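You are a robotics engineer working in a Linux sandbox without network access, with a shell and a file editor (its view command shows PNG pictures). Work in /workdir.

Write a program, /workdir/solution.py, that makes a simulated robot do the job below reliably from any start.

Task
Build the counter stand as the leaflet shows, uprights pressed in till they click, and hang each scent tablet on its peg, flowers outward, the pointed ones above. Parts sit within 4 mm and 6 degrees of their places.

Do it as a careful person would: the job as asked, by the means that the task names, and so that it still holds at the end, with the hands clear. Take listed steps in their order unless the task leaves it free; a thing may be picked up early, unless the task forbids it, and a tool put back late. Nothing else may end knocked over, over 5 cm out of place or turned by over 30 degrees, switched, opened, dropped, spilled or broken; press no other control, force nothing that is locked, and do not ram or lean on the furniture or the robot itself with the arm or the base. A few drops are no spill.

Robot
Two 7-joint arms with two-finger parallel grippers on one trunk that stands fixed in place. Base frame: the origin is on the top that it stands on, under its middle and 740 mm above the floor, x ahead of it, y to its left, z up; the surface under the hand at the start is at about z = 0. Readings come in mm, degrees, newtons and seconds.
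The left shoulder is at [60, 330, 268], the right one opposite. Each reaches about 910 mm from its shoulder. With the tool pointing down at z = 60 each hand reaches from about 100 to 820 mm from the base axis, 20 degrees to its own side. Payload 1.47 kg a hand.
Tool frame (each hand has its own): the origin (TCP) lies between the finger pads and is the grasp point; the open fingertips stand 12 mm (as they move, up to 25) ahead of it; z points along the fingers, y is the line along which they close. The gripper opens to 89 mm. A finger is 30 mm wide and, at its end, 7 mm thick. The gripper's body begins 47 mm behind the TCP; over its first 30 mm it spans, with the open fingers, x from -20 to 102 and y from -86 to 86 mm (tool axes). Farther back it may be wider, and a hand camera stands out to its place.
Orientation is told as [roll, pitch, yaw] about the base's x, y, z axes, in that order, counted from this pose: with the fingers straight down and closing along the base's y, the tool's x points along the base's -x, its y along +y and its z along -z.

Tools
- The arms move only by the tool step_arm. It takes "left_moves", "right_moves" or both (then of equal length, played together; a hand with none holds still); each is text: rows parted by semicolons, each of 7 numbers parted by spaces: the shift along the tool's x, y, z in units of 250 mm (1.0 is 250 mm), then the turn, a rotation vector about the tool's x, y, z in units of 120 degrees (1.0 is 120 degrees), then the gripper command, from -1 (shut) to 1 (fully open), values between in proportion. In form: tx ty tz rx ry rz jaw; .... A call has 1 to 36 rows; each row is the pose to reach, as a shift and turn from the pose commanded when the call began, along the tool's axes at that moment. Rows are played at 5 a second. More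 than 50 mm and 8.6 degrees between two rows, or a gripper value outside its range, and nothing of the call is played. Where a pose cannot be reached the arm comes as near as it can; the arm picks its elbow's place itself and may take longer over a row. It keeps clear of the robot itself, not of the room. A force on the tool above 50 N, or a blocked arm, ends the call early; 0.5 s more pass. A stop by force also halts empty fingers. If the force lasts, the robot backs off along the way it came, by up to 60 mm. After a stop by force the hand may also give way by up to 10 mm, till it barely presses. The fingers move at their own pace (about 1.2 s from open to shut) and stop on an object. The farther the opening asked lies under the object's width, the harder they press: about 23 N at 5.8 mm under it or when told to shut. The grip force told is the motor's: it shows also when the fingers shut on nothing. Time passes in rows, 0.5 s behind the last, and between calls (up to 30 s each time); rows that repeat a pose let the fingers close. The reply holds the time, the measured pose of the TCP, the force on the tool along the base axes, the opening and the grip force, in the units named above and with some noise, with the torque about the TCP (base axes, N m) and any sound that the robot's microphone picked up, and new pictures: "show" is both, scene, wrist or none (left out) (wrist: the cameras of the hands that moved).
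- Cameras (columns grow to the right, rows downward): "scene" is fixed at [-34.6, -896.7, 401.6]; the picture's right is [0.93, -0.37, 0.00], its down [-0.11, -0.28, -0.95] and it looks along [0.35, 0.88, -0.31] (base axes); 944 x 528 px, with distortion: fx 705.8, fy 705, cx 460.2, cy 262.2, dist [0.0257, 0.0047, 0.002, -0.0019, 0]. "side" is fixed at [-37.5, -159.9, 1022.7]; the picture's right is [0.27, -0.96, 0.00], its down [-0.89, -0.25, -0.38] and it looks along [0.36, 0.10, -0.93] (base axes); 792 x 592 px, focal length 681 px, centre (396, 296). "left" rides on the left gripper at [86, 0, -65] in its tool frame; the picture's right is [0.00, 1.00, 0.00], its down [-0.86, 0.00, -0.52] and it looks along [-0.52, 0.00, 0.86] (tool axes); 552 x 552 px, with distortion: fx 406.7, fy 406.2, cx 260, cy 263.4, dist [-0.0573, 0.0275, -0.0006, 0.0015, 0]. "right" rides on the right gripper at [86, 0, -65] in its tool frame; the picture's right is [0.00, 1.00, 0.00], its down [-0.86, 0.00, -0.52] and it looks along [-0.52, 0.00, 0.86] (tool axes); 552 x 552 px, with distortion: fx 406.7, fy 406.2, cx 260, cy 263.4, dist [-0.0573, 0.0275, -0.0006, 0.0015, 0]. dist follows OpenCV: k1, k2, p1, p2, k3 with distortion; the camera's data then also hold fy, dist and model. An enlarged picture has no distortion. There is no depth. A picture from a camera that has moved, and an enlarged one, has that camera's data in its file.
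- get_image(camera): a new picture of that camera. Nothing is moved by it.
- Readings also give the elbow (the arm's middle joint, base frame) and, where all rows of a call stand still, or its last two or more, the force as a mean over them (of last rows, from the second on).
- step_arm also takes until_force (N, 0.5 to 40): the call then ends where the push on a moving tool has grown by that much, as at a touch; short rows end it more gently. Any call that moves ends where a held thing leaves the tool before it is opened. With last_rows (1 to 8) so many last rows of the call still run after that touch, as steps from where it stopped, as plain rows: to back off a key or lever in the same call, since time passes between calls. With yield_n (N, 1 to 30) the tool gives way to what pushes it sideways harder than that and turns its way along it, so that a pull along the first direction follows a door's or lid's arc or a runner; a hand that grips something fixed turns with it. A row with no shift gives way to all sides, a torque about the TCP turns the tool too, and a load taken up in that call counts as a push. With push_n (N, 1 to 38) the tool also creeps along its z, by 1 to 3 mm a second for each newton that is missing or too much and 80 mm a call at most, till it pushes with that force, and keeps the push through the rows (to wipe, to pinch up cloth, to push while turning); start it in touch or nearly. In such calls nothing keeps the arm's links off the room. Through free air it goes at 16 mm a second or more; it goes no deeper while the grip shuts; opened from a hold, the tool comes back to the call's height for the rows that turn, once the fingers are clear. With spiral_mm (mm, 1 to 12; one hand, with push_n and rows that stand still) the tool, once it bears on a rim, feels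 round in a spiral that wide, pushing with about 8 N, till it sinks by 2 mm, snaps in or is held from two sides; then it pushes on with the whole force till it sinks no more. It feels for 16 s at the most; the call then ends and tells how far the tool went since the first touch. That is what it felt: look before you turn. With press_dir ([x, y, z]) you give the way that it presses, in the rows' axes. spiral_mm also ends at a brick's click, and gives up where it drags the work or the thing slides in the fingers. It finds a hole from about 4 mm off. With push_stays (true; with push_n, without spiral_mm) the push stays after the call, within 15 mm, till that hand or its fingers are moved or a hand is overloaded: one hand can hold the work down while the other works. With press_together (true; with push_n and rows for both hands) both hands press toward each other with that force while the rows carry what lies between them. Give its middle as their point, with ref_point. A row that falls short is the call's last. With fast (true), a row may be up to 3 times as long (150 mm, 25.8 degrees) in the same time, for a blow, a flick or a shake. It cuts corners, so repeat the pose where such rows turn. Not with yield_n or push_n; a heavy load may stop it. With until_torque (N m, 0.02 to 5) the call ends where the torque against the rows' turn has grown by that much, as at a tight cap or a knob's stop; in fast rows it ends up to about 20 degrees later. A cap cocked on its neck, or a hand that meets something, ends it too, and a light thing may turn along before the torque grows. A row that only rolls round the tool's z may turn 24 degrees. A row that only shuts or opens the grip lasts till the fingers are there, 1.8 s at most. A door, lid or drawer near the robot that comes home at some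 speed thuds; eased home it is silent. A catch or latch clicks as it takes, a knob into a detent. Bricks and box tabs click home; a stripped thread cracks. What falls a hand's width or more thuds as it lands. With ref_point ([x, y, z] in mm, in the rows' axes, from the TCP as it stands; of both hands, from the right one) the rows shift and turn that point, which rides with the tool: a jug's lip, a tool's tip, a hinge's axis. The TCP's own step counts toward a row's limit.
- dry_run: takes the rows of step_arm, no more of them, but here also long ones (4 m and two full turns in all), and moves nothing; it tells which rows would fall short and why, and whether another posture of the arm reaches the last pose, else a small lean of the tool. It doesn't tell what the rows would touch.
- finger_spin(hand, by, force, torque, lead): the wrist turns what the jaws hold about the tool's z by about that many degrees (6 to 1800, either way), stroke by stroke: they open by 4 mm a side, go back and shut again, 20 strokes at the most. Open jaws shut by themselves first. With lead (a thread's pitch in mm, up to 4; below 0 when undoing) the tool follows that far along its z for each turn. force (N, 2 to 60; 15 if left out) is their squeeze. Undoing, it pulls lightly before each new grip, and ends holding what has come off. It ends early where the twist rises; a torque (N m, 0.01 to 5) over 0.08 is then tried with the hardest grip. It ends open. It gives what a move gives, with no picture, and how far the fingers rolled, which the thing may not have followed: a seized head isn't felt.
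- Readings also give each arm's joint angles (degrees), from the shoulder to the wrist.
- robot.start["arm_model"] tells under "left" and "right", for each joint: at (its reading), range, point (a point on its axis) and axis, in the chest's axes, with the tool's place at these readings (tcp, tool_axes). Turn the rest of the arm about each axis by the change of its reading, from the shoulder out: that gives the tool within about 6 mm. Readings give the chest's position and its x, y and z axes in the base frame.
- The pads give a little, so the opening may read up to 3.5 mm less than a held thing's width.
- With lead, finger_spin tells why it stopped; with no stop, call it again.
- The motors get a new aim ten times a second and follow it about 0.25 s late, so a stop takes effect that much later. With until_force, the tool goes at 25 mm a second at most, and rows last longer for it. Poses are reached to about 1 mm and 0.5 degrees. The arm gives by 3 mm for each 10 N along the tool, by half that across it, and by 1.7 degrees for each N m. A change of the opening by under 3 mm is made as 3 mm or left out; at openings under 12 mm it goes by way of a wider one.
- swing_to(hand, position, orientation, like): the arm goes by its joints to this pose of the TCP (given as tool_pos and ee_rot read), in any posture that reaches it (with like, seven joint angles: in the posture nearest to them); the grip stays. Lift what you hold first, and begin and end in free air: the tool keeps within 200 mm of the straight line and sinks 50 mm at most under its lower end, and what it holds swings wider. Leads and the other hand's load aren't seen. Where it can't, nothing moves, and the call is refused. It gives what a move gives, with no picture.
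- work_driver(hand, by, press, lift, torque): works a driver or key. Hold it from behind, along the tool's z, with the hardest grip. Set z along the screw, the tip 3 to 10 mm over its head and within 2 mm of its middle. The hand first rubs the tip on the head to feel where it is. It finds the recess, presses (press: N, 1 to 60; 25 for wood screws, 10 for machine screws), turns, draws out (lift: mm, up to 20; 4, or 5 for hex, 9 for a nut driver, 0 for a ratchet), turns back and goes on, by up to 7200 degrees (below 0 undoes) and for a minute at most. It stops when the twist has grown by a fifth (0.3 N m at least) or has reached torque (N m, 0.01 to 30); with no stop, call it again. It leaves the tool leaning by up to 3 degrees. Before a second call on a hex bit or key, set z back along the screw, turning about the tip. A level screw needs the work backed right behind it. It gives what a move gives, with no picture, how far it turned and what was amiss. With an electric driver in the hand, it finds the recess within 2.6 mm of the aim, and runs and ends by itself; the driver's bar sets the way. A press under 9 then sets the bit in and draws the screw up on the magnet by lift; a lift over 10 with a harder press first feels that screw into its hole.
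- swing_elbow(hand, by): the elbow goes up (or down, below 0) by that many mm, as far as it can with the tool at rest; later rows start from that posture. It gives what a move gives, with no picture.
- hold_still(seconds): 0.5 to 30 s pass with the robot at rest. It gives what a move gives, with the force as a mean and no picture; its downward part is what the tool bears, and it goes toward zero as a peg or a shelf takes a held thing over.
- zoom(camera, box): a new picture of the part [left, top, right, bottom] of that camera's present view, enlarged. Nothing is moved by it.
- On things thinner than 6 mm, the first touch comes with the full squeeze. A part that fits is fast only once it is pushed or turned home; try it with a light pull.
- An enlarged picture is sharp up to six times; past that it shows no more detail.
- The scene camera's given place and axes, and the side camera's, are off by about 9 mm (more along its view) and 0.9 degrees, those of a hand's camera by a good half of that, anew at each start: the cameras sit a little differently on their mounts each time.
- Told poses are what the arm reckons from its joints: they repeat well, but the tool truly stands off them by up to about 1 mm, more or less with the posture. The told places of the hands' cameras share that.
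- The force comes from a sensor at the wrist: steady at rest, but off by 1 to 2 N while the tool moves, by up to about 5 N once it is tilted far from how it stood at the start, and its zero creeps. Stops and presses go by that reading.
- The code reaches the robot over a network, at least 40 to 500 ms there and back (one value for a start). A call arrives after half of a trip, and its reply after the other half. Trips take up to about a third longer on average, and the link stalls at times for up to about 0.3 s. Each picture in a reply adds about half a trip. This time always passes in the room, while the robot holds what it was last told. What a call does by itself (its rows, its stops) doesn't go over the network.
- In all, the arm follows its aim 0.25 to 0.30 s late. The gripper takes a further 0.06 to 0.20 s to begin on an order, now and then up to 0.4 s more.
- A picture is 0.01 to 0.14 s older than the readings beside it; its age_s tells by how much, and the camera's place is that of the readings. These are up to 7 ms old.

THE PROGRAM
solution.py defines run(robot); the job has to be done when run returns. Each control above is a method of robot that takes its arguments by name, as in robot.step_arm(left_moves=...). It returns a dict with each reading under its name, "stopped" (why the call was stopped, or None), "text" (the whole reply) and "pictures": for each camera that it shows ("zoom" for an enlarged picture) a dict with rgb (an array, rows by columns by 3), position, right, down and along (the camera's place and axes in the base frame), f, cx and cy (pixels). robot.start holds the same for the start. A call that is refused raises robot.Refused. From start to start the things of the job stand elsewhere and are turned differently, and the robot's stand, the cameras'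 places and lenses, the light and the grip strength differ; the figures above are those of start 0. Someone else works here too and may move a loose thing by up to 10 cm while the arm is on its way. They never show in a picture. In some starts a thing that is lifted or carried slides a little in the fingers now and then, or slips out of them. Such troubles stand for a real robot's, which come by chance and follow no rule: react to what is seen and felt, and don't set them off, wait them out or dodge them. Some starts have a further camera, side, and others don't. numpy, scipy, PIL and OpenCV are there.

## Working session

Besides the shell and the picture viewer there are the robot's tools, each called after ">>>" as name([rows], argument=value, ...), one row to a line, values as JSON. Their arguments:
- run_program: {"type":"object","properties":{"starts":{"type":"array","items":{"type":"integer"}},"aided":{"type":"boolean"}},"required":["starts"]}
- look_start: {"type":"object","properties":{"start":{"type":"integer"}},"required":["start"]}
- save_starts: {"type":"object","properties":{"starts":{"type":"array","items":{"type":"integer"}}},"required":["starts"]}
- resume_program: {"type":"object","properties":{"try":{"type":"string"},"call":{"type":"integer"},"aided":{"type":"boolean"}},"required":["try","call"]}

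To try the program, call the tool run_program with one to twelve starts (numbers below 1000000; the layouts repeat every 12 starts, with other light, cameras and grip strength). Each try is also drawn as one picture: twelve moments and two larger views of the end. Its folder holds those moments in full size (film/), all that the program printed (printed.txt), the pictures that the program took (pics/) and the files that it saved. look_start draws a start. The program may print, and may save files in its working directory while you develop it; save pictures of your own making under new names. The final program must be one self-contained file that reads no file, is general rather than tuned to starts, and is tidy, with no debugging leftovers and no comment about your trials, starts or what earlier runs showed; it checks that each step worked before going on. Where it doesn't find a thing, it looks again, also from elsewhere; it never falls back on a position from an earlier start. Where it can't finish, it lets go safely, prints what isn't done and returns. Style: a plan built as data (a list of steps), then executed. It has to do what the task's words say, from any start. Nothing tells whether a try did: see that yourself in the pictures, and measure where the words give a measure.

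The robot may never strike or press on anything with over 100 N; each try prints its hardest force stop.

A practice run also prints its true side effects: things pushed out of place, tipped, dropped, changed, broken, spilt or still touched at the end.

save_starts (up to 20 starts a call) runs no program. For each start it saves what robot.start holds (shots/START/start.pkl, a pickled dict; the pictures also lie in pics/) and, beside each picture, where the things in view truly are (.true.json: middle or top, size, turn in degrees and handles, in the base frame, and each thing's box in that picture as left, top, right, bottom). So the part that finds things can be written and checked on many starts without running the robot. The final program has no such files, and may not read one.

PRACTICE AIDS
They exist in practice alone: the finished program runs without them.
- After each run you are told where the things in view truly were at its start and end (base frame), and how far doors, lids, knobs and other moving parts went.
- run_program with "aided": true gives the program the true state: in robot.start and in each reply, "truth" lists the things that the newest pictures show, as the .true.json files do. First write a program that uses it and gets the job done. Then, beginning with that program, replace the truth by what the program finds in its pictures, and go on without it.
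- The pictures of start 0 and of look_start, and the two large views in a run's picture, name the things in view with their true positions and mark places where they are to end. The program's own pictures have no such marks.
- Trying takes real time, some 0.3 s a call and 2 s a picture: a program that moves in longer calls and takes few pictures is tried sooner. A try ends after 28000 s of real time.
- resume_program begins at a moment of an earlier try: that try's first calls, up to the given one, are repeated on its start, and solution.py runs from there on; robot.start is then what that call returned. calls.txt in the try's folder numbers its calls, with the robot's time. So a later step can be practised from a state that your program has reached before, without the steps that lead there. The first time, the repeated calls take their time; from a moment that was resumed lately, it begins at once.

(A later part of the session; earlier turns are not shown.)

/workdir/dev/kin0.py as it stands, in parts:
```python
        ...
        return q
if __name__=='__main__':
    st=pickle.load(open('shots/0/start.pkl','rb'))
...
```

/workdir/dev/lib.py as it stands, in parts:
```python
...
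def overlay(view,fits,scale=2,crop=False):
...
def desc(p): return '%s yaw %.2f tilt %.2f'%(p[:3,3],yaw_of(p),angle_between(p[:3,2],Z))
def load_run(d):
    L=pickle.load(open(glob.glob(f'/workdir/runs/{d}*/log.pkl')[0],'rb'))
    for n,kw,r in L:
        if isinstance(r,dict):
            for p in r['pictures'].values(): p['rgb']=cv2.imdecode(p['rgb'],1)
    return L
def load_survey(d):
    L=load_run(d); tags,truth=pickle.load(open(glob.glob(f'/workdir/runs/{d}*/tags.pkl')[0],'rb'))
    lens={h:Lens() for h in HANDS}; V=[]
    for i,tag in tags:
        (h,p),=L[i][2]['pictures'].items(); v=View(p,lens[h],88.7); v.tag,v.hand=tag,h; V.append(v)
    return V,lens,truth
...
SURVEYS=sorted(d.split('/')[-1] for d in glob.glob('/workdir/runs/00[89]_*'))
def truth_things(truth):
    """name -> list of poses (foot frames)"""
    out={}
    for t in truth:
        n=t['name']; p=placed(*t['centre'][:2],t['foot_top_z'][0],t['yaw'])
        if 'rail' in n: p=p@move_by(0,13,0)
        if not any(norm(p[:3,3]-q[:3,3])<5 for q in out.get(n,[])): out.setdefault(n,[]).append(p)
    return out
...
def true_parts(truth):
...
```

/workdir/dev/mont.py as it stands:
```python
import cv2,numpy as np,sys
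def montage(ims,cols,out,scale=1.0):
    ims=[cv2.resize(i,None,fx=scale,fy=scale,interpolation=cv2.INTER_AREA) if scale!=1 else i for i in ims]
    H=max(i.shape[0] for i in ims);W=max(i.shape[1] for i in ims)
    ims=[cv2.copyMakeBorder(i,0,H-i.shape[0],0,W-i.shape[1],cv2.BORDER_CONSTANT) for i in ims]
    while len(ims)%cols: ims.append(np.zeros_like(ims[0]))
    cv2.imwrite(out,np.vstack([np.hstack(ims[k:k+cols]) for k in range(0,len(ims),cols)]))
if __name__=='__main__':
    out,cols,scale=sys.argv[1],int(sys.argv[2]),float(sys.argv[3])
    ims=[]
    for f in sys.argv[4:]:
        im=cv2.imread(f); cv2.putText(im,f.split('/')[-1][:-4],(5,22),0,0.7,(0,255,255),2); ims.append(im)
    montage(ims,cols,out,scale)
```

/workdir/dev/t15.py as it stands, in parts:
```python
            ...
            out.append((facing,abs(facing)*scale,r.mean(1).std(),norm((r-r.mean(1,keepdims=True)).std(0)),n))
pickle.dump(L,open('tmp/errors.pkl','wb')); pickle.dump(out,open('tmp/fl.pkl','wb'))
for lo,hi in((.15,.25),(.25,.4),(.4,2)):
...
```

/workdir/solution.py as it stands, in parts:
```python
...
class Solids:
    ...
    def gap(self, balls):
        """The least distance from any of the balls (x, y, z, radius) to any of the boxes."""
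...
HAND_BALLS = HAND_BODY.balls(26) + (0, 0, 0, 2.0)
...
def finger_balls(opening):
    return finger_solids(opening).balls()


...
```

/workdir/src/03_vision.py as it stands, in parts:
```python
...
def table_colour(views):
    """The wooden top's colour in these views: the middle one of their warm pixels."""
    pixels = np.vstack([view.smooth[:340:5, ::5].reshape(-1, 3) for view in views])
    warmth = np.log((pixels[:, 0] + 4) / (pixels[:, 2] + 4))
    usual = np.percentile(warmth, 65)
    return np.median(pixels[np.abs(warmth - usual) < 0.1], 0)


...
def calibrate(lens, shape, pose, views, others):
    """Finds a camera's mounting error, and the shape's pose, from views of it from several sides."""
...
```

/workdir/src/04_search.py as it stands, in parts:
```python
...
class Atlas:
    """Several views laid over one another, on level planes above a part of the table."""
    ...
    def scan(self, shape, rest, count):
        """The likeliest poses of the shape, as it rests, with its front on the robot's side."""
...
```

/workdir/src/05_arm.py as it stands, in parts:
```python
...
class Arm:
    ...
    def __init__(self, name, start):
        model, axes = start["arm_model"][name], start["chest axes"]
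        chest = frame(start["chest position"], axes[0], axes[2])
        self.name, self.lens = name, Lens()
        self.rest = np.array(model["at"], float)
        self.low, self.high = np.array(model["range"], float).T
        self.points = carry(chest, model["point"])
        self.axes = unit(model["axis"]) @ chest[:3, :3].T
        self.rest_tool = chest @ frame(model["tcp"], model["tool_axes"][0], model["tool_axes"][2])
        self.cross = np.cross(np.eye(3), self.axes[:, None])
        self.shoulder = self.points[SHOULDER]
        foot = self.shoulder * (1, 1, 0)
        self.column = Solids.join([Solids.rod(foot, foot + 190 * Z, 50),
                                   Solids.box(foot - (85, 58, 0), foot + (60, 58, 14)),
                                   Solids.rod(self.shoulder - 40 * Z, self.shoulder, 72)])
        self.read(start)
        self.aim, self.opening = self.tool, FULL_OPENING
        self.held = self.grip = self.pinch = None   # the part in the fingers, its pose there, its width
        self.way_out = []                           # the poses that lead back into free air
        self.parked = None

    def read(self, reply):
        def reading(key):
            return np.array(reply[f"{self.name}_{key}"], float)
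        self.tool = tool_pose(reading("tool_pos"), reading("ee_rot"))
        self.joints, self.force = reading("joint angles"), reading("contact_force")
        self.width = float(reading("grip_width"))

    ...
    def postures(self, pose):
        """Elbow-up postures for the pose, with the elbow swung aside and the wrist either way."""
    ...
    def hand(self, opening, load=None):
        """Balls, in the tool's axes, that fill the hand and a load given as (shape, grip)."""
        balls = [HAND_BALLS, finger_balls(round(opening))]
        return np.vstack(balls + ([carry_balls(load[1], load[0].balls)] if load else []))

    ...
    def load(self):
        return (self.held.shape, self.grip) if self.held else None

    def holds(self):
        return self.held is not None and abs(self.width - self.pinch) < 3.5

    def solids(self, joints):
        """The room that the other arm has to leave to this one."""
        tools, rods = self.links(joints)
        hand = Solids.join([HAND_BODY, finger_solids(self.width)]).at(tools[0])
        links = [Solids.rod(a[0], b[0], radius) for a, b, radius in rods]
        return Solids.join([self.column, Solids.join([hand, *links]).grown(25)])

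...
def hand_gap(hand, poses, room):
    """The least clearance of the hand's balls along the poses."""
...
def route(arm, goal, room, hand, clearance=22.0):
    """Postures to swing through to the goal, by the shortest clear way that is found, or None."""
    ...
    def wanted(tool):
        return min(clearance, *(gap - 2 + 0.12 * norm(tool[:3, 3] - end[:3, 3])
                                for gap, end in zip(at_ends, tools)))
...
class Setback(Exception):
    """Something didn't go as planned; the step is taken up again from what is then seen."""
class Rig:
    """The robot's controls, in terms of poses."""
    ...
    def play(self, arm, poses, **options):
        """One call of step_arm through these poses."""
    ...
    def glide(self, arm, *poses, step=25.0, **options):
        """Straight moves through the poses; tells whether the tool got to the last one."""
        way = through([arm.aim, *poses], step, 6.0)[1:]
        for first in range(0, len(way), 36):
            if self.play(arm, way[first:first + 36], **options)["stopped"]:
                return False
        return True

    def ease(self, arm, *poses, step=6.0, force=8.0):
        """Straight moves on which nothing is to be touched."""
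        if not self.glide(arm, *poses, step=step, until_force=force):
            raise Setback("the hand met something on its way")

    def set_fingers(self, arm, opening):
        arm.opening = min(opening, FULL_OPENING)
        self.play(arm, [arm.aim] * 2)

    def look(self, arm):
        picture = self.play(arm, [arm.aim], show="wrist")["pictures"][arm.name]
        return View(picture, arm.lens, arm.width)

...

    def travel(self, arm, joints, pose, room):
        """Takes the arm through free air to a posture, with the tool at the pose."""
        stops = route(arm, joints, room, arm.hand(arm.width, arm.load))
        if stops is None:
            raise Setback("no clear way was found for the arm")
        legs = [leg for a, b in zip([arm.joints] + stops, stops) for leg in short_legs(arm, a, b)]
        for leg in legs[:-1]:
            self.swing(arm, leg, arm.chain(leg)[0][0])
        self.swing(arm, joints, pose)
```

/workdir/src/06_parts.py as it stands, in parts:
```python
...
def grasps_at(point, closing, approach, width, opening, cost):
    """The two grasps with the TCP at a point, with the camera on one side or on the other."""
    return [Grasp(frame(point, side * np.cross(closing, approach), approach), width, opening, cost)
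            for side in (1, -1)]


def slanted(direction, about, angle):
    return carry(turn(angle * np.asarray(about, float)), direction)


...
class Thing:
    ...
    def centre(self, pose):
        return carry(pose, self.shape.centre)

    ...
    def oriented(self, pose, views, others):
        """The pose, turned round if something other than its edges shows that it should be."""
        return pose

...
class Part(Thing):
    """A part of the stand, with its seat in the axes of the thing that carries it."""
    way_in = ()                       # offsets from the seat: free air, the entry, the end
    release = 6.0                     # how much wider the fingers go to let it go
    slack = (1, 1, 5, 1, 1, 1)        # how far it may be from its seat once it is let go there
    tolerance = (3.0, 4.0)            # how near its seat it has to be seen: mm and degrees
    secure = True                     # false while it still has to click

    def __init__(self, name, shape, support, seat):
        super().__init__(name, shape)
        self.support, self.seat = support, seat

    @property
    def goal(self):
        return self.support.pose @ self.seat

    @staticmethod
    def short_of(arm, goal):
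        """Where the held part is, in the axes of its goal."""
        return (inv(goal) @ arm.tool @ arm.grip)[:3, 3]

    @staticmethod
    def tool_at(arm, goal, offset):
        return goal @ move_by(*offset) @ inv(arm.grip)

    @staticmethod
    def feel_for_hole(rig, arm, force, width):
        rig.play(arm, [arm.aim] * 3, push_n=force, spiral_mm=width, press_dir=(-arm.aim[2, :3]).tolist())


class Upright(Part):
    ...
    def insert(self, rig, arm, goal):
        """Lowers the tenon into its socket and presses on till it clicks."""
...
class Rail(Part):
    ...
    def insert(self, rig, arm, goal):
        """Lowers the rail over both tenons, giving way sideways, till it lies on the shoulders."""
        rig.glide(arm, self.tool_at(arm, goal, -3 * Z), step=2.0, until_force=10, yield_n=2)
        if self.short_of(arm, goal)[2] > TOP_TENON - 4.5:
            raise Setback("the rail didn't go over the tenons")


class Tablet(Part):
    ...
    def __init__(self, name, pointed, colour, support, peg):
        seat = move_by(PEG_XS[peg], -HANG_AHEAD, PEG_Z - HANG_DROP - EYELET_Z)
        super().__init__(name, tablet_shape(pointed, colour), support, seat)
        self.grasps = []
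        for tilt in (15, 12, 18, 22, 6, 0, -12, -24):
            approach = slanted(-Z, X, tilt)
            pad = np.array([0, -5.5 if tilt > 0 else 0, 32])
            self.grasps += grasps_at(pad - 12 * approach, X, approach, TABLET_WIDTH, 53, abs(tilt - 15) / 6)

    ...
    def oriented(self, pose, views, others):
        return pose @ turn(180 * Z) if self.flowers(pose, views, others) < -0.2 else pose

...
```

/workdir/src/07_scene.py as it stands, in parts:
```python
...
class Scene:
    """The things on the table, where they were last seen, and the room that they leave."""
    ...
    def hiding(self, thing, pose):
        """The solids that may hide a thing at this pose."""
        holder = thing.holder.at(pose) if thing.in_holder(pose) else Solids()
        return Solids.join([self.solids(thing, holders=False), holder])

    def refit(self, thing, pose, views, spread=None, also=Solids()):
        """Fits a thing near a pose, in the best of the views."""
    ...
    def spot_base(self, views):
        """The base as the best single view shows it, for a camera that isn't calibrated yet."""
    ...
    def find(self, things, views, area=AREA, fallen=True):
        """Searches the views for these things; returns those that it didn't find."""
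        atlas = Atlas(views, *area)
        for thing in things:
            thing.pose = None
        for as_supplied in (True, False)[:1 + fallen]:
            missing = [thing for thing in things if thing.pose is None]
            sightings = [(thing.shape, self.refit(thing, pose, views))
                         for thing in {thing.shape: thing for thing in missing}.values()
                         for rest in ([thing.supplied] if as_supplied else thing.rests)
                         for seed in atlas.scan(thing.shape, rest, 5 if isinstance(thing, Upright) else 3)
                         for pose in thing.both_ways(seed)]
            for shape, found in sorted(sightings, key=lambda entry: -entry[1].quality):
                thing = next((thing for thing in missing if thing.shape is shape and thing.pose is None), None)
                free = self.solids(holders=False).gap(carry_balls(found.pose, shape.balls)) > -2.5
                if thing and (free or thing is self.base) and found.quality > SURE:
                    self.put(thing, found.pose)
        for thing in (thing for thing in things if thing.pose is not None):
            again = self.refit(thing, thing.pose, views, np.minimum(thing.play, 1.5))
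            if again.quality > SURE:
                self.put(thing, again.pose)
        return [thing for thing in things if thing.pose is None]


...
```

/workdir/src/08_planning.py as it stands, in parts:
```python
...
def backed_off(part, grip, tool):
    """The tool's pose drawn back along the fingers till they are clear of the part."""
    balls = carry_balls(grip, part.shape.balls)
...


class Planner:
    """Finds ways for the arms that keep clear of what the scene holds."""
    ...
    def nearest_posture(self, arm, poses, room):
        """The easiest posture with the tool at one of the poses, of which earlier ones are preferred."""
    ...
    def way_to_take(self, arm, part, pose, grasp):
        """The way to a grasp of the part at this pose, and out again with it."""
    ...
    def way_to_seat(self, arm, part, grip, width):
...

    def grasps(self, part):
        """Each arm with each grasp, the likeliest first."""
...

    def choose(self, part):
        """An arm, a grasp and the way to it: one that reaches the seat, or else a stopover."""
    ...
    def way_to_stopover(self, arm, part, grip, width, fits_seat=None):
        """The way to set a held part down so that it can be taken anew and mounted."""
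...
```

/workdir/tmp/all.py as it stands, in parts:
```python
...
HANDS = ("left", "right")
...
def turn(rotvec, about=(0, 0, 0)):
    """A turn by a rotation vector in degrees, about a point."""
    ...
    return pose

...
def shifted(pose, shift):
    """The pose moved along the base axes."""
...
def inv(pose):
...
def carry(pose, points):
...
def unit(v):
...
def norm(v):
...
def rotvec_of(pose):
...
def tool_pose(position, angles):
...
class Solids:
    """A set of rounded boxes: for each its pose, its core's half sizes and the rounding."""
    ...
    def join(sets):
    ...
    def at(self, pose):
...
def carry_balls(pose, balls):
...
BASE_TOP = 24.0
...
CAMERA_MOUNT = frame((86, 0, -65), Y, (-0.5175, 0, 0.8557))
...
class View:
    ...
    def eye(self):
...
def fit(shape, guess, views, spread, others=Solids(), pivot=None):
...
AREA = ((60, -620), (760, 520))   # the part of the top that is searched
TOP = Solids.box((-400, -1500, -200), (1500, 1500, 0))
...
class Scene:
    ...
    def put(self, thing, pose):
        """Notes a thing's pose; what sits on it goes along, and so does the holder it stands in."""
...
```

```bash
cd /workdir; cat > src/09_job.py <<'EOF'


# ---------------------------------------------------------------- the job

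ATTEMPTS = 9
OVERVIEW = ((280, 370, 25), (510, 340, 3), (480, 40, 0), (210, 50, 28))   # x, y on the arm's side, pitch
BASE_FROM_FAR = ((0, 380, -40, -5), (0, 380, -90, 25), (0, 380, 90, 25), (0, 380, 40, -5))
BASE_FROM_NEAR = ((100, 230, 70, 0), (-100, 230, -70, 0))   # along the base, distance, yaw, pitch
IN_HAND_PLAY = (2, 0.7, 3, 0.4, 3, 0.4)
SUPPORT_PLAY = (2, 2, 1, 0.2, 0.2, 0.5)


def aimed(target, distance, yaw, pitch):
    """The tool's pose from which its camera has the target in the middle, clear of the fingers."""
    tool = turn(yaw * Z) @ tool_pose((0, 0, 0), (0, pitch, 0))
    return shifted(tool, target - carry(tool @ CAMERA_MOUNT, distance * unit((0, -0.1, 1))))


class Job:
    """The steps of the work, each of which checks its own result."""

    def __init__(self, robot):
        self.rig, self.scene = Rig(robot), Scene()
        self.planner = Planner(self.rig, self.scene)
        self.random = np.random.default_rng(0)
        self.last_seen = {}

    # -- getting about

    def room(self, arm):
        other = self.rig.other(arm)
        return Solids.join([self.scene.room(), TOP, other.solids(other.joints)])

    def park(self, arm):
        if not arm.resting:
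            side = np.sign(arm.shoulder[1])
            poses = [tool_pose(arm.shoulder * (1, 1, 0) + (130, 330 * side, 400), (0, 0, yaw * side))
                     for yaw in (0, -40, 140)]
            self.rig.travel(arm, *self.planner.nearest_posture(arm, poses, self.room(arm)), self.room(arm))
            arm.resting, arm.parked = True, arm.joints

    def go(self, arm, joints, pose):
        """Takes an arm to a posture, once the other one is out of the way."""
        self.park(self.rig.other(arm))
        arm.resting = False
        self.rig.travel(arm, joints, pose, self.room(arm))

    def working_arm(self):
        return min(self.rig.arms, key=lambda arm: arm.resting)

    def withdraw(self, arm):
        """Goes back into free air the way it came."""
        way, arm.way_out = arm.way_out[::-1], []
        if way:
            self.rig.glide(arm, *way, step=10.0)

    # -- looking

    def views_of(self, arm, sights):
        """Pictures of (target, distance, yaw, pitch), each from as near to that as the arm gets."""
        self.park(self.rig.other(arm))
        views = []
        for target, distance, yaw, pitch in sights:
            poses = [aimed(target, distance * far, yaw + more_yaw, pitch + more_pitch)
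                     for far in (1, 1.2, 1.5) for more_yaw in (0, -20, 20) for more_pitch in (0, -12)]
            posture = self.planner.nearest_posture(arm, poses, self.room(arm))
            if posture and self.rig.way_exists(arm, posture[0], self.room(arm)):
                self.go(arm, *posture)
                views.append(self.rig.look(arm))
        return views

    def overview(self, arm, stray=0.0):
        side = np.sign(arm.shoulder[1])
        return self.views_of(arm, [((x, y * side, 0) + stray * self.random.normal(size=3) * (1, 1, 0), 540,
                                    stray * self.random.normal() / 2, pitch) for x, y, pitch in OVERVIEW])

    def calibrate_on_base(self, arm, views, sights):
        """Adds views of the base to the arm's views, and calibrates its camera on them."""
        base = self.scene.base
        views += self.views_of(arm, [(carry(base.pose, (x, 0, BASE_TOP)), *rest) for x, *rest in sights])
        pose = calibrate(arm.lens, base.shape, base.pose, views, self.scene.solids(base))
        base.pose = pose
        if pose is None:
            raise Setback("the base isn't where it was first seen")

    def update(self, views, wanted):
        """Checks the loose things against new views, and searches them for what has gone."""
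        scene, gone = self.scene, {}
        for thing in scene.things:
            if thing.pose is not None and not thing.placed:
                found = scene.refit(thing, thing.pose, views)
                if found.quality > SURE:
                    scene.put(thing, found.pose)
                elif found.share > 0.5:
                    gone[thing] = thing.pose
        if wanted.pose is None:
            gone[wanted] = None
        for thing in scene.find(list(gone), views):
            thing.pose = None if thing is wanted else gone[thing]

    def search(self, thing):
        """Looks for a thing about where it was last, and then all over the table."""
        arm, around = self.working_arm(), self.last_seen[thing] * (1, 1, 0)
        thing.pose, stray = None, self.random.normal() * 15
        views = self.views_of(arm, [(around, 400, yaw + stray, pitch) for yaw, pitch in ((-55, 10), (0, 0), (55, 10))])
        self.update(views, thing)
        for arm in (arm, self.rig.other(arm)):
            if thing.pose is None and not arm.held:
                views += self.overview(arm, 30)
                self.update(views, thing)
        if thing.pose is None:
            raise Setback(f"the {thing.name} is nowhere to be seen")

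    def lose(self, thing, where, why):
        self.last_seen[thing], thing.pose, thing.placed = where, None, False
        raise Setback(why)

    def sight_part(self, arm, part):
        """Looks at the part that the arm is about to take, and notes where it is."""
        scene, view = self.scene, self.rig.look(arm)
        found = scene.refit(part, part.pose, [view])
        for twin in scene.parts:
            if twin.shape.colour == part.shape.colour and twin.pose is not None and not twin.placed \
                    and isinstance(twin, Tablet) and twin is not part:
                if fit(twin.shape, found.pose, [view], (1,) * 6, scene.hiding(part, part.pose)).score > found.score + 0.08:
                    part.pose, twin.pose = twin.pose, found.pose
                    raise Setback(f"it was mistaken for the {twin.name}")
        if found.quality < SURE:
            self.lose(part, part.centre(part.pose), "it isn't where it was")
        scene.put(part, found.pose)

    def sight_support(self, part, views, load=Solids()):
        """The part's seat as these views show it."""
        base, pose = self.scene.base, self.scene.base.pose
        found = self.scene.refit(base, pose, views, SUPPORT_PLAY, load)
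        if found.quality > SURE:
            pose = found.pose
        elif found.share > 0.2 or part.support is base:
            self.lose(base, base.centre(pose), "the base isn't where it was")
        if (base.miss(pose, base.pose) > (2.5, 0.8)).any():
            self.scene.put(base, pose)
        if part.support is not base:
            found = self.scene.refit(part.support, pose @ part.support.seat, views, SUPPORT_PLAY, load)
            if found.quality < SURE:
                self.lose(base, base.centre(pose), f"the {part.support.name} isn't where it was")
            pose = found.pose
        return pose @ part.seat

    def sight_grip(self, arm, view):
        """Notes how the held part sits in the fingers."""
        part = arm.held
        for widen in (1, 4):
            spread = np.multiply(IN_HAND_PLAY, (widen, 1, widen, 1, widen, 1))
            found = fit(part.shape, view.tool @ arm.grip, [view], spread, pivot=view.tool)
            if found.quality > SURE:
                arm.grip = inv(view.tool) @ part.oriented(found.pose, [view], Solids())
                return
        raise Setback("it can't be made out in the fingers")

    def check_seated(self, part, views):
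        """Notes whether these views show the part in its seat."""
        goal = self.sight_support(part, views)
        found = self.scene.refit(part, goal, views, part.slack)
        if found.quality < SURE:
            self.lose(part, part.centre(goal), "it isn't to be seen in its place")
        miss = part.miss(found.pose, goal)
        part.placed = part.secure and (miss < part.tolerance).all()
        self.scene.put(part, part.goal if part.placed else found.pose)
        if not part.placed:
            raise Setback(f"it is {miss[0]:.1f} mm and {miss[1]:.1f} degrees off" if part.secure else "it didn't click")

    # -- taking and leaving

    def take(self, part):
        rig = self.rig
        arm, grasp, way = self.planner.choose(part)
        planned = part.pose
        rig.set_fingers(arm, grasp.opening)
        self.go(arm, way.joints, way.poses[0])
        for stop in (1, 2):
            self.sight_part(arm, part)
            if (part.miss(part.pose, planned) > (6, 5)).any():
                raise Setback("it stands otherwise than was planned for")
            poses = [part.pose @ inv(planned) @ pose for pose in way.poses]
            arm.way_out, arm.aim = poses[:stop], arm.tool
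            rig.ease(arm, poses[stop - 1], poses[stop]) if stop == 2 else rig.ease(arm, poses[stop])
        rig.set_fingers(arm, 0.0)
        if not -4 < arm.width - grasp.width < 2.5:
            rig.set_fingers(arm, grasp.opening)
            self.lose(part, part.centre(part.pose), "the fingers didn't close on it")
        arm.held, arm.grip, arm.pinch = part, inv(grasp.tool), arm.width
        arm.way_out, part.pose = poses[:2:-1], None
        rig.ease(arm, *poses[3:], force=25)
        arm.way_out = []

    def let_go(self, arm, away):
        """Opens the fingers a little and leaves by the poses that follow the present one."""
        part, pose = arm.held, arm.tool @ arm.grip
        self.rig.set_fingers(arm, arm.pinch + part.release)
        arm.held, part.pose = None, pose
        arm.way_out = [arm.aim @ step for step in away[::-1]]
        self.withdraw(arm)

    def set_down(self, arm, way):
        """Stands the held part on the table."""
        part, (hover, high, low, end, *away) = arm.held, way.poses
        self.go(arm, way.joints, hover)
        arm.way_out = [hover]
        self.rig.ease(arm, high, low)
        self.rig.glide(arm, shifted(end, -3 * Z), step=1.0, until_force=2.5)
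        self.let_go(arm, [inv(end) @ pose for pose in away])
        self.sight_part(arm, part)

    def seat(self, arm, way):
        """Brings the held part to its seat, by what the camera shows of both."""
        rig, part, (hover, *_, end, away, up) = self.rig, arm.held, way.poses
        spin, views = inv(part.goal) @ way.part_pose, []
        self.go(arm, way.joints, hover)
        arm.way_out = [hover]
        for offsets in (part.way_in[:2], part.way_in[1:2]):
            views.append(rig.look(arm))
            if not arm.holds():
                raise Setback("it isn't in the fingers")
            self.sight_grip(arm, views[-1])
            goal = self.sight_support(part, views[-1:], part.shape.solids.at(arm.tool @ arm.grip))
            arm.grip = arm.grip @ inv(spin)
            spin = np.eye(4)
            change = inv(end) @ part.tool_at(arm, goal, part.way_in[-1])
            if norm(change[:3, 3]) > 7 or norm(rotvec_of(change)) > 5:
                raise Setback("it sits otherwise than was planned for")
            arm.aim = arm.tool
            for offset in offsets:
                rig.ease(arm, part.tool_at(arm, goal, offset))
                arm.way_out.append(arm.aim)
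        part.insert(rig, arm, goal)
        if not arm.holds():
            raise Setback("it isn't in the fingers")
        self.let_go(arm, [inv(end) @ away, inv(end) @ up])
        self.check_seated(part, [rig.look(arm)])

    def recover(self):
        """Brings the hands back into free air, and notes what has left the fingers."""
        for arm in self.rig.arms:
            if arm.held:
                self.rig.play(arm, [arm.aim] * 6)
                if not arm.holds():
                    print(f"the {arm.held.name} has slipped from the fingers")
                    self.last_seen[arm.held], arm.held = arm.tool[:3, 3], None
            self.withdraw(arm)

    # -- the steps

    def lift_hands(self):
        for arm in self.rig.arms:
            x, _, z = arm.aim[:3, 3]
            self.rig.ease(arm, shifted(arm.aim, (min(0, 370 - x), 0, max(0, 390 - z))), step=30)

    def survey(self):
        """Finds the base, calibrates both cameras on it, and finds all the parts."""
        scene, views, stray = self.scene, [], 30 * (self.rig.arms[0].lens.table is not None)
        tall = [scene.leaflet, *(part for part in scene.parts if isinstance(part, Upright))]
        for arm in self.rig.arms:
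            own = self.overview(arm, stray)
            arm.lens.table = table_colour(own)
            if scene.base.pose is None:
                scene.spot_base(own)
            if scene.base.pose is None:
                raise Setback("the base wasn't found")
            self.calibrate_on_base(arm, own, BASE_FROM_FAR)
            scene.find([thing for thing in tall if thing.pose is None], views + own, fallen=False)
            self.calibrate_on_base(arm, own, BASE_FROM_NEAR)
            views += own
        views += self.views_of(arm, [((260, -300, 40), 330, yaw, 10) for yaw in (-50, 20)])
        missing = scene.find([scene.leaflet, *scene.parts], views)
        if missing:
            raise Setback("not found: " + ", ".join(thing.name for thing in missing))
        scene.surveyed = True

    def mount(self, part):
        """Takes the part and seats it, by way of the table if no one grasp does for both."""
        for _ in range(4):
            if self.scene.base.pose is None:
                self.search(self.scene.base)
            arm = next((arm for arm in self.rig.arms if arm.held is part), None)
            if arm is None:
                if part.pose is None:
                    self.search(part)
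                self.take(part)
                arm = self.working_arm()
            way = self.planner.way_to_seat(arm, part, arm.grip, arm.pinch)
            if way:
                return self.seat(arm, way)
            way = self.planner.way_to_stopover(arm, part, arm.grip, arm.pinch)
            if way is None:
                raise Setback("there is no way to set it down")
            self.set_down(arm, way)
        raise Setback("no grasp led to its place")

    def clear_hands(self):
        for arm in sorted(self.rig.arms, key=lambda arm: arm.resting):
            if arm.held:
                way = self.planner.way_to_stopover(arm, arm.held, arm.grip, arm.pinch)
                if way:
                    self.set_down(arm, way)
            self.park(arm)

    def carry_out(self, step):
        """Does one step, taking it up again after each setback; tells whether it got done."""
        for _ in range(ATTEMPTS):
            try:
                self.recover()
                step.action(*step.arguments)
                return True
            except Setback as setback:
                print(f"{step.title}: {setback}")
        return False


@dataclass
class Step:
    title: str
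    action: callable
    arguments: tuple = ()


def build_plan(job):
    return [Step("lift the hands", job.lift_hands),
            Step("find the parts", job.survey),
            *(Step(f"mount the {part.name}", job.mount, (part,)) for part in job.scene.parts),
            Step("take the hands away", job.clear_hands)]


def run(robot):
    job = Job(robot)
    plan = build_plan(job)
    for number, step in enumerate(plan):
        if not job.carry_out(step):
            job.carry_out(plan[-1])
            print("Not done: " + "; ".join(step.title for step in plan[number:-1]))
            return
    print("The stand is built and the tablets are hung.")
EOF
python3 - <<'EOF'
def sub(path, old, new, count=1):
    s=open(path).read(); assert old in s, (path, old[:60]); open(path,'w').write(s.replace(old,new,count))
sub('/workdir/src/05_arm.py','''        self.parked = None
''','''        self.parked, self.resting = self.joints, False   # its posture out of the way; whether it's in it
''')
sub('/workdir/src/05_arm.py','''    def travel(self''','''    @staticmethod
    def way_exists(arm, joints, room):
        return route(arm, joints, room, arm.hand(arm.width, arm.load)) is not None

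    def travel(self''')
EOF
cat > dev/t16.py <<'EOF'
# offline planner check on true layouts
from lib import *
class R: pass
def true_scene(truth):
    S=Scene(); P=true_parts(truth); S.surveyed=True
    S.base.pose=[q for n,_,q in P if n=='base'][0]; used=set()
    for p in S.parts:
        k=next(k for k,(n,_,q) in enumerate(P) if k not in used and all(w in p.name for w in n.split()))
        used.add(k); q=P[k][2]
        S.put(p,q)
    return S
if __name__=='__main__':
  for d in [SURVEYS[int(a)] for a in sys.argv[1:]]:
    L=load_run(d); _,truth=pickle.load(open(glob.glob(f'/workdir/runs/{d}*/tags.pkl')[0],'rb'))
    r=R(); r.start=L[0][2]; job=Job(r); S=job.scene=job.planner.scene=true_scene(truth)
    T=truth_things(truth); lf=[t for t in truth if 'leaflet' in t['name'] or 'COUNTER' in t['name']]
    S.leaflet.pose=pickle.load(open('tmp/leaflets.pkl','rb'))[d]
    for arm in job.rig.arms:
        s=np.sign(arm.shoulder[1]); arm.parked=job.planner.nearest_posture(arm,[tool_pose(arm.shoulder*(1,1,0)+(130,330*s,400),(0,0,0))],Solids())[0]; arm.joints=arm.parked; arm.resting=True
    out=d+': '
    for p in S.parts:
        t=time.time()
        try:
            arm,g,w=job.planner.choose(p)
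            for a in job.rig.arms: a.resting=a is not arm
            arm.joints=w.joints
            w2=job.planner.way_to_seat(arm,p,inv(g.tool),g.width)
            out+='%s%d%s h%d/%s %.0fs; '%(arm.name[0],p.grasps.index(g),'' if w2 else ' STOP',w.poses[0][2,3]-w.poses[1][2,3],'%d'%(w2.poses[0][2,3]-w2.poses[1][2,3]) if w2 else '',time.time()-t)
        except Setback as e: out+='NONE(%s) %.0fs; '%(p.name,time.time()-t)
        p.placed=True; S.put(p,p.goal)
    print(out,flush=True)
EOF
cat > dev/t17.py <<'EOF'
from lib import *
E=pickle.load(open('tmp/errors.pkl','rb')); out={}
for d in SURVEYS:
    V,lens,truth=load_survey(d); S=Scene()
    for h in HANDS: lens[h].table=table_colour([v for v in V if v.hand==h and v.tag=='survey']); lens[h].error=E[d][h]
    vs=[v for v in V if v.tag in('survey','calib')]
    S.find([S.leaflet],vs); out[d]=S.leaflet.pose
    print(d,None if S.leaflet.pose is None else (desc(S.leaflet.pose),S.refit(S.leaflet,S.leaflet.pose,vs).quality))
pickle.dump(out,open('tmp/leaflets.pkl','wb'))
EOF
python3 dev/t17.py; export OMP_NUM_THREADS=1; time python3 dev/t16.py 1 0
```

```text
008_start15 ('[ 521.58 -326.19    0.21] yaw -87.16 tilt 0.21', 0.8907898313607274)
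009_start12 ('[ 463.9  -515.39    1.16] yaw -87.76 tilt 0.52', 0.7418601098822183)
009_start13 ('[ 505.01 -158.94    1.29] yaw -89.15 tilt 0.11', 0.7993544303519937)
009_start14 ('[ 556.78 -292.75    0.32] yaw -94.03 tilt 0.10', 0.9840751496857276)
009_start16 ('[ 520.71 -298.47    1.28] yaw -87.87 tilt 0.60', 0.7717719772656455)
009_start17 ('[ 520.71 -258.46    0.66] yaw -90.68 tilt 0.03', 0.9966094414261261)
009_start18 ('[ 541.86 -312.37    1.71] yaw -90.42 tilt 0.21', 0.9998237967264982)
009_start19 ('[ 554.66 -282.76    2.61] yaw -86.42 tilt 0.18', 1.0)
009_start20 ('[ 549.47 -466.93    0.07] yaw -179.80 tilt 0.04', 0.7513597732196003)
009_start21 ('[ 524.74 -289.56    1.79] yaw -90.47 tilt 0.06', 0.984834135001019)
009_start22 ('[546.12 -92.7    2.61] yaw -84.08 tilt 0.17', 0.8425965065206802)
009_start23 ('[526.87 -97.63   1.69] yaw -91.85 tilt 0.36', 0.9891179217481246)
009_start12: l0 h110/110 1s; l0 h110/65 1s; l0 h110/110 0s; l0 h110/110 0s; l0 h110/110 0s; l0 h110/110 0s; r0 STOP h110/ 1s; r14 STOP h110/ 1s; r5 h110/110 0s; r10 STOP h110/ 1s; r14 STOP h110/ 1s; r4 h110/110 0s; r8 STOP h110/ 1s; r4 h110/110 0s; l0 h110/110 0s; 
008_start15: l0 h110/110 1s; l0 h110/110 1s; l0 h110/110 0s; l0 h110/110 0s; l0 h110/110 0s; l0 h110/110 0s; r5 h110/110 0s; r5 h110/110 0s; r5 h110/110 0s; r5 h110/110 0s; r2 STOP h110/ 1s; r4 h110/110 0s; r4 h110/110 0s; r4 h110/110 0s; l0 h110/110 0s; 
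real	0m14.707s
user	0m14.466s
sys	0m0.066s
```

```bash
cd /workdir; cat > dev/t18.py <<'EOF'
from t16 import *
d=SURVEYS[0]; L=load_run(d); _,truth=pickle.load(open(glob.glob(f'/workdir/runs/{d}*/tags.pkl')[0],'rb'))
r=R(); r.start=L[0][2]; job=Job(r); S=job.scene=job.planner.scene=true_scene(truth); S.leaflet.pose=pickle.load(open('tmp/leaflets.pkl','rb'))[d]
for arm in job.rig.arms:
    s=np.sign(arm.shoulder[1]); arm.parked=job.planner.nearest_posture(arm,[tool_pose(arm.shoulder*(1,1,0)+(130,330*s,400),(0,0,0))],Solids())[0]; arm.joints=arm.parked; arm.resting=True
arm=job.rig.arms[1]
for k,p in enumerate(S.parts):
    if k in(6,7,10,11):
        room=job.planner.room(arm,p); print(p.name,desc(p.pose))
        for i,g in enumerate(p.grasps):
            grip=inv(g.tool); poses=[shifted(p.goal@g.tool,p.goal[:3,:3]@o) for o in p.way_in]; away=backed_off(p,grip,poses[-1])
            wp=Solids.join([room,p.shape.solids.at(p.goal)]); tool=p.pose@g.tool; near=backed_off(p,grip,tool)
            print('  ',i,'camera y %.0f'%carry(g.tool,(86,0,-65))[1],'place gaps %.1f %.1f %.1f'%(hand_gap(arm.hand(g.width+p.release),[shifted(away,40*Z),away,poses[-1]],wp),hand_gap(arm.hand(g.width),poses,room),hand_gap(carry_balls(grip,p.shape.balls),poses[:2],room)),
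              job.planner.way_to_seat(arm,p,grip,g.width) is not None,'take %.1f'%hand_gap(arm.hand(g.opening),[shifted(near,60*Z),near,tool],Solids.join([room,p.shape.solids.at(p.pose)])),job.planner.way_to_take(arm,p,p.pose,g) is not None) if i<8 else 0
    p.placed=True; S.put(p,p.goal)
EOF
cd dev; cd ..; python3 dev/t18.py
```

```text
pink arched tablet [ 345. -352.    6.] yaw -105.00 tilt 0.00
   0 camera y 58 place gaps -17.0 -17.0 5.0 False take 5.5 True
   1 camera y -108 place gaps 0.7 0.8 5.0 False take 5.5 True
   2 camera y 63 place gaps -17.0 -17.0 5.0 False take 5.5 True
   3 camera y -106 place gaps 0.5 0.5 5.0 False take 5.5 True
   4 camera y 52 place gaps -12.2 -12.2 5.0 False take 5.5 True
   5 camera y -111 place gaps 1.0 1.2 5.0 True take 5.5 True
   6 camera y 45 place gaps -3.3 -3.3 5.0 False take 5.5 True
   7 camera y -114 place gaps 2.1 1.8 5.0 True take 5.5 True
yellow arched tablet [ 260. -258.    6.] yaw -105.00 tilt 0.00
   0 camera y 58 place gaps -17.0 -17.0 5.0 False take 5.5 True
   1 camera y -108 place gaps 0.7 0.8 5.0 False take 5.5 True
   2 camera y 63 place gaps -17.0 -17.0 5.0 False take 5.5 True
   3 camera y -106 place gaps 0.5 0.5 5.0 False take 5.5 True
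   4 camera y 52 place gaps -12.2 -12.2 5.0 False take 5.5 True
   5 camera y -111 place gaps 1.0 1.2 5.0 True take 5.5 True
   6 camera y 45 place gaps -3.3 -3.3 5.0 False take 5.5 True
   7 camera y -114 place gaps 2.1 1.8 5.0 True take 5.5 True
purple pointed tablet [ 242. -324.    6.] yaw -105.00 tilt 0.00
   0 camera y 58 place gaps 0.7 0.8 5.0 False take 5.5 False
   1 camera y -108 place gaps 0.7 0.8 5.0 False take 5.5 False
   2 camera y 63 place gaps 0.5 0.5 5.0 False take 5.5 True
   3 camera y -106 place gaps 0.5 0.5 5.0 False take 5.5 False
   4 camera y 52 place gaps 1.0 1.2 5.0 True take 5.5 False
   5 camera y -111 place gaps 1.0 1.2 5.0 True take 5.5 False
   6 camera y 45 place gaps 2.1 1.8 5.0 True take 5.5 False
   7 camera y -114 place gaps 2.1 1.8 5.0 True take 5.5 False
green pointed tablet [ 396. -366.    6.] yaw -105.00 tilt 0.00
   0 camera y 58 place gaps 0.7 0.8 5.0 False take 5.5 True
   1 camera y -108 place gaps 0.7 0.8 5.0 False take 5.5 True
   2 camera y 63 place gaps 0.5 0.5 5.0 False take 5.5 True
   3 camera y -106 place gaps 0.5 0.5 5.0 False take 5.5 True
   4 camera y 52 place gaps 1.0 1.2 5.0 True take 5.5 True
   5 camera y -111 place gaps 1.0 1.2 5.0 True take 5.5 True
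   6 camera y 45 place gaps 2.1 1.8 5.0 True take 5.5 True
   7 camera y -114 place gaps 2.1 1.8 5.0 True take 5.5 True
```

```bash
cd /workdir; cat > dev/t19.py <<'EOF'
from lib import *
S=Scene(); S.base.pose=np.eye(4)
for p in S.parts[:14]: p.placed=True; S.put(p,p.goal)
for p in (S.parts[7],S.parts[11],S.parts[6]):
  room=S.solids(p,*(S.parts[10:] if p in S.parts[6:10] else []))
  for tilt in (12,15,18,22,28):
    out=[]
    for py,pz in ((-5.5,32),(-7,32),(-5.5,28),(-7,28),(-7,24)):
      for side in (0,1):
        a=slanted(-Z,X,tilt); g=grasps_at(np.array([0,py,pz])-12*a,X,a,42,53,0)[side]
        tool=shifted(p.goal@g.tool,(0,0,3)); B=np.vstack([HAND_BALLS,finger_balls(42)]); W=carry_balls(tool,B)
        gaps=[room.gap(w[None]) for w in W]; k=int(np.argmin(gaps)); out.append('%5.1f%s'%(gaps[k],'h' if k<len(HAND_BALLS) else 'f'))
    print(p.name,tilt,*out)
EOF
python3 dev/t19.py; grep -n "tilt\|-5\|pad" runs/004_start0/solution.py | tail -20
```

```text
yellow arched tablet 12 -17.0h   0.5f -17.0h   2.0f -17.5h   2.0f -17.5h   3.3f -18.5h   3.7f
yellow arched tablet 15 -17.0h   0.8f -17.0h   2.3f -17.0h   2.1f -17.0h   3.4f -18.1h   4.6f
yellow arched tablet 18 -12.2h   1.2f -10.8h   2.7f -12.6h   2.3f -11.1h   3.6f -15.0h   5.4f
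yellow arched tablet 22  -3.3h   1.8f  -3.3h   3.3f  -7.3h   2.6f  -7.3h   4.0f -11.3h   6.0f
yellow arched tablet 28   1.8f   1.8f   2.8f   2.8f  -0.3h   3.3f   0.4h   4.7f  -2.8h   6.0f
green pointed tablet 12   0.5f   0.5f   2.0f   2.0f   2.0f   2.0f   3.3f   3.3f   3.7f   3.7f
green pointed tablet 15   0.8f   0.8f   2.3f   2.3f   2.1f   2.1f   3.4f   3.4f   4.6f   4.6f
green pointed tablet 18   1.2f   1.2f   2.7f   2.7f   2.3f   2.3f   3.6f   3.6f   5.4f   5.4f
green pointed tablet 22   1.8f   1.8f   3.3f   3.3f   2.6f   2.6f   4.0f   4.0f   6.0f   6.0f
green pointed tablet 28   1.8f   1.8f   2.8f   2.8f   3.3f   3.3f   4.7f   4.7f   6.0f   6.0f
pink arched tablet 12 -17.0h   0.5f -17.0h   2.0f -17.5h   2.0f -17.5h   3.3f -18.5h   3.7f
pink arched tablet 15 -17.0h   0.8f -17.0h   2.3f -17.0h   2.1f -17.0h   3.4f -18.1h   4.6f
pink arched tablet 18 -12.2h   1.2f -10.8h   2.7f -12.6h   2.3f -11.1h   3.6f -15.0h   5.4f
pink arched tablet 22  -3.3h   1.8f  -3.3h   3.3f  -7.3h   2.6f  -7.3h   4.0f -11.3h   6.0f
pink arched tablet 28   1.8f   1.8f   2.8f   2.8f  -0.3h   3.3f   0.4h   4.7f  -2.8h   6.0f
33:    swing('left',[400,220,380],[0,-58.8,-90],[20,0,0,100,0,60,-100]) if 0 else None
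36:    R=rpy(0,-58.8,-90)
38:    swing('left',[350,150,430],[0,-58.8,-90],[0,-20,20,120,90,90,0])
```

```bash
cd /workdir; sed -i 's/pad = np.array(\[0, -5.5 if tilt > 0 else 0, 32\])/pad = np.array([0, -7 if tilt > 0 else 0, 29.5])/; s/for tilt in (15, 12, 18, 22, 6, 0, -12, -24):/for tilt in (15, 11, 7, 22, 0, -12, -24):/' src/06_parts.py
python3 - <<'EOF'
def sub(path, old, new, count=1):
    s=open(path).read(); assert old in s, (path, old[:60]); open(path,'w').write(s.replace(old,new,count))
sub('/workdir/src/07_scene.py','''key=lambda entry: -entry[1].quality):''','''key=lambda entry: -entry[1].quality * entry[1].share ** 0.5):''')
EOF
python3 dev/t17.py | cut -c1-100
cat > dev/t18.py <<'EOF'
from t16 import *
d=SURVEYS[1]; L=load_run(d); _,truth=pickle.load(open(glob.glob(f'/workdir/runs/{d}*/tags.pkl')[0],'rb'))
r=R(); r.start=L[0][2]; job=Job(r); S=job.scene=job.planner.scene=true_scene(truth); S.leaflet.pose=pickle.load(open('tmp/leaflets.pkl','rb'))[d]
for arm in job.rig.arms:
    s=np.sign(arm.shoulder[1]); arm.parked=job.planner.nearest_posture(arm,[tool_pose(arm.shoulder*(1,1,0)+(130,330*s,400),(0,0,0))],Solids())[0]; arm.joints=arm.parked; arm.resting=True
for k,p in enumerate(S.parts):
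    if 6<=k<14:
        print(p.name,desc(p.pose))
        for arm in job.rig.arms:
          room=job.planner.room(arm,p); o=''
          for i,g in enumerate(p.grasps[:10]):
            grip=inv(g.tool); tool=p.pose@g.tool; near=backed_off(p,grip,tool)
            hg=hand_gap(arm.hand(g.opening),[shifted(near,60*Z),near,tool],Solids.join([room,p.shape.solids.at(p.pose)]))
            Q=arm.postures(tool)
            o+=' %d:%s%s g%.0f q%d/%.0f'%(i,'S' if job.planner.way_to_seat(arm,p,grip,g.width) else '-','T' if job.planner.way_to_take(arm,p,p.pose,g) else '-',hg,len(Q),max(arm.gaps(Q,room)) if len(Q) else 0)
          print('  ',arm.name[0],o)
    p.placed=True; S.put(p,p.goal)
EOF
python3 dev/t18.py
```

```text
008_start15 ('[ 521.58 -326.19    0.21] yaw -87.16 tilt 0.21', 0.8907898313607274)
009_start12 ('[ 463.9  -515.39    1.16] yaw -87.76 tilt 0.52', 0.7418601098822183)
009_start13 ('[ 505.01 -158.94    1.29] yaw -89.15 tilt 0.11', 0.7993544303519937)
009_start14 ('[ 556.78 -292.75    0.32] yaw -94.03 tilt 0.10', 0.9840751496857276)
009_start16 ('[ 520.71 -298.47    1.28] yaw -87.87 tilt 0.60', 0.7717719772656455)
009_start17 ('[ 520.71 -258.46    0.66] yaw -90.68 tilt 0.03', 0.9966094414261261)
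009_start18 ('[ 541.86 -312.37    1.71] yaw -90.42 tilt 0.21', 0.9998237967264982)
009_start19 ('[ 554.66 -282.76    2.61] yaw -86.42 tilt 0.18', 1.0)
009_start20 ('[ 550.73 -154.35    2.93] yaw -93.77 tilt 0.27', 0.9998162914560527)
009_start21 ('[ 524.74 -289.56    1.79] yaw -90.47 tilt 0.06', 0.984834135001019)
009_start22 ('[546.12 -92.7    2.61] yaw -84.08 tilt 0.17', 0.8425965065206802)
009_start23 ('[526.87 -97.63   1.69] yaw -91.85 tilt 0.36', 0.9891179217481246)
pink arched tablet [ 266. -389.    6.] yaw -99.00 tilt 0.00
   l  0:-- g5 q0/0 1:S- g-1 q0/0 2:-- g5 q0/0 3:S- g-1 q0/0 4:-- g5 q0/0 5:-- g-0 q0/0 6:-- g-18 q7/-38 7:S- g-18 q7/-38 8:-- g5 q0/0 9:-- g5 q0/0
   r  0:-T g5 q3/40 1:S- g5 q3/40 2:-T g5 q6/40 3:S- g5 q6/40 4:-T g5 q6/40 5:-T g5 q6/40 6:-- g5 q0/0 7:S- g5 q0/0 8:-T g5 q10/40 9:-T g5 q10/40
yellow arched tablet [ 171. -305.    6.] yaw -99.00 tilt 0.00
   l  0:-- g-71 q7/-16 1:S- g-71 q7/-15 2:-- g-59 q7/-7 3:S- g-59 q7/-7 4:-- g-46 q7/-2 5:-- g-46 q7/-2 6:-- g-85 q7/-27 7:S- g-85 q7/-27 8:-- g-14 q7/14 9:-- g-24 q7/14
   r  0:-- g5 q0/0 1:S- g5 q0/0 2:-- g5 q0/0 3:S- g5 q0/0 4:-- g5 q0/0 5:-- g5 q0/0 6:-- g5 q0/0 7:S- g5 q0/0 8:-- g5 q2/40 9:-- g5 q2/40
blue arched tablet [ 329. -330.    6.] yaw -99.00 tilt 0.00
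   l  0:-T g5 q7/40 1:ST g5 q7/40 2:-T g5 q7/40 3:ST g5 q7/40 4:-T g5 q7/40 5:-T g5 q7/40 6:-T g5 q7/40 7:ST g5 q7/40 8:-- g5 q7/40 9:-- g5 q7/40
   r  0:-T g5 q10/40 1:ST g5 q10/40 2:-T g5 q10/40 3:ST g5 q10/40 4:-T g5 q12/40 5:-T g5 q12/40 6:-T g5 q4/40 7:ST g5 q4/40 8:-T g5 q13/40 9:-T g5 q12/40
green arched tablet [ 212. -381.    6.] yaw -99.00 tilt 0.00
   l  0:-- g-38 q7/-56 1:S- g-38 q7/-56 2:-- g-20 q7/-46 3:S- g-21 q7/-45 4:-- g-2 q7/-35 5:-- g-16 q7/-35 6:-- g-68 q7/-72 7:S- g-68 q7/-72 8:-- g5 q0/0 9:-- g-0 q0/0
   r  0:-- g5 q0/0 1:S- g5 q0/0 2:-- g5 q0/0 3:S- g5 q0/0 4:-- g5 q2/40 5:-- g5 q2/40 6:-- g5 q0/0 7:S- g5 q0/0 8:-T g5 q6/40 9:-- g5 q6/40
purple pointed tablet [ 160. -373.    6.] yaw -99.00 tilt 0.00
   l  0:S- g-81 q7/-81 1:S- g-81 q7/-81 2:S- g-67 q7/-74 3:S- g-67 q7/-74 4:S- g-53 q7/-66 5:S- g-53 q7/-66 6:S- g-100 q7/-92 7:S- g-100 q7/-92 8:-- g-19 q7/-44 9:-- g-39 q7/-44
   r  0:S- g5 q0/0 1:S- g5 q0/0 2:S- g5 q0/0 3:S- g5 q0/0 4:S- g5 q0/0 5:S- g5 q0/0 6:S- g5 q0/0 7:S- g5 q0/0 8:-- g5 q2/40 9:-- g5 q2/40
green pointed tablet [ 318. -398.    6.] yaw -99.00 tilt 0.00
   l  0:S- g5 q0/0 1:S- g5 q0/0 2:S- g5 q0/0 3:S- g5 q0/0 4:S- g5 q0/0 5:S- g5 q0/0 6:S- g5 q0/0 7:S- g5 q0/0 8:-- g5 q0/0 9:-- g5 q0/0
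   r  0:ST g5 q6/40 1:ST g5 q6/40 2:ST g5 q10/40 3:ST g5 q10/40 4:ST g5 q12/40 5:ST g5 q12/40 6:ST g5 q3/40 7:ST g5 q3/40 8:-T g5 q13/40 9:-T g5 q12/40
pink pointed tablet [ 223. -314.    6.] yaw -99.00 tilt 0.00
   l  0:S- g-32 q7/5 1:S- g-32 q7/5 2:S- g-15 q7/13 3:S- g-15 q7/13 4:S- g-3 q7/21 5:S- g-7 q7/22 6:S- g-60 q7/-6 7:S- g-60 q7/-6 8:-T g5 q7/40 9:-- g-1 q7/40
   r  0:S- g5 q0/0 1:S- g5 q0/0 2:S- g5 q1/40 3:S- g5 q1/40 4:S- g5 q2/40 5:S- g5 q2/40 6:S- g5 q0/0 7:S- g5 q0/0 8:-T g5 q6/40 9:-- g5 q6/40
yellow pointed tablet [ 276. -322.    6.] yaw -99.00 tilt 0.00
   l  0:ST g5 q7/33 1:S- g-1 q7/33 2:ST g5 q7/40 3:S- g-2 q7/40 4:ST g5 q7/40 5:ST g2 q7/40 6:S- g-14 q7/18 7:S- g-14 q7/19 8:-T g5 q7/40 9:-T g5 q7/40
   r  0:ST g5 q3/40 1:ST g5 q3/40 2:ST g5 q6/40 3:ST g5 q6/40 4:ST g5 q6/40 5:ST g5 q6/40 6:S- g5 q0/0 7:S- g5 q0/0 8:-T g5 q10/40 9:-T g5 q10/40
```

```bash
cd /workdir; cat > dev/t17b.py <<'EOF'
from lib import *
E=pickle.load(open('tmp/errors.pkl','rb')); ims=[]
for d in SURVEYS[1:2]+SURVEYS[4:5]:
    V,lens,truth=load_survey(d); S=Scene()
    for h in HANDS: lens[h].table=table_colour([v for v in V if v.hand==h and v.tag=='survey']); lens[h].error=E[d][h]
    vs=[v for v in V if v.tag in('survey','calib')]
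    A=Atlas(vs,*AREA); th=S.leaflet; F=[]
    for seed in A.scan(th.shape,th.supplied,3):
        f=S.refit(th,seed,vs); F.append(f); print(desc(seed),'->',desc(f.pose),'%.2f %.2f %.2f'%(f.score,f.tint,f.share))
    f=max(F,key=lambda f:f.quality*f.share**.5)
    ims.append(np.hstack([overlay(m[0].view,[f],1) for m in f.matches]+[np.zeros((552,552,3),np.uint8)]*(3-len(f.matches))))
cv2.imwrite('tmp/a.png',cv2.resize(np.vstack(ims),None,fx=.7,fy=.7,interpolation=cv2.INTER_AREA))
EOF
python3 dev/t17b.py
```

```text
[ 456. -272.    0.] yaw -87.98 tilt 0.00 -> [ 455.16 -281.97    1.35] yaw -87.79 tilt 0.31 0.69 0.82 0.79
[ 462. -497.    0.] yaw -88.99 tilt 0.00 -> [ 463.93 -515.4     1.11] yaw -87.79 tilt 0.42 0.75 0.81 0.68
[291. -53.   0.] yaw -87.98 tilt 0.00 -> [294.53 -52.14   0.33] yaw -87.10 tilt 0.06 0.45 0.43 0.91
[ 522. -290.    0.] yaw -87.98 tilt 0.00 -> [ 520.78 -298.42    1.2 ] yaw -87.85 tilt 0.57 0.77 0.96 0.90
[276.   7.   0.] yaw -90.00 tilt 0.00 -> [276.97   2.84   0.06] yaw -89.29 tilt 0.04 0.45 0.02 0.89
[ 531. -509.    0.] yaw -86.97 tilt 0.00 -> [ 529.65 -506.26    1.98] yaw -87.48 tilt 0.31 0.52 0.87 0.64
```

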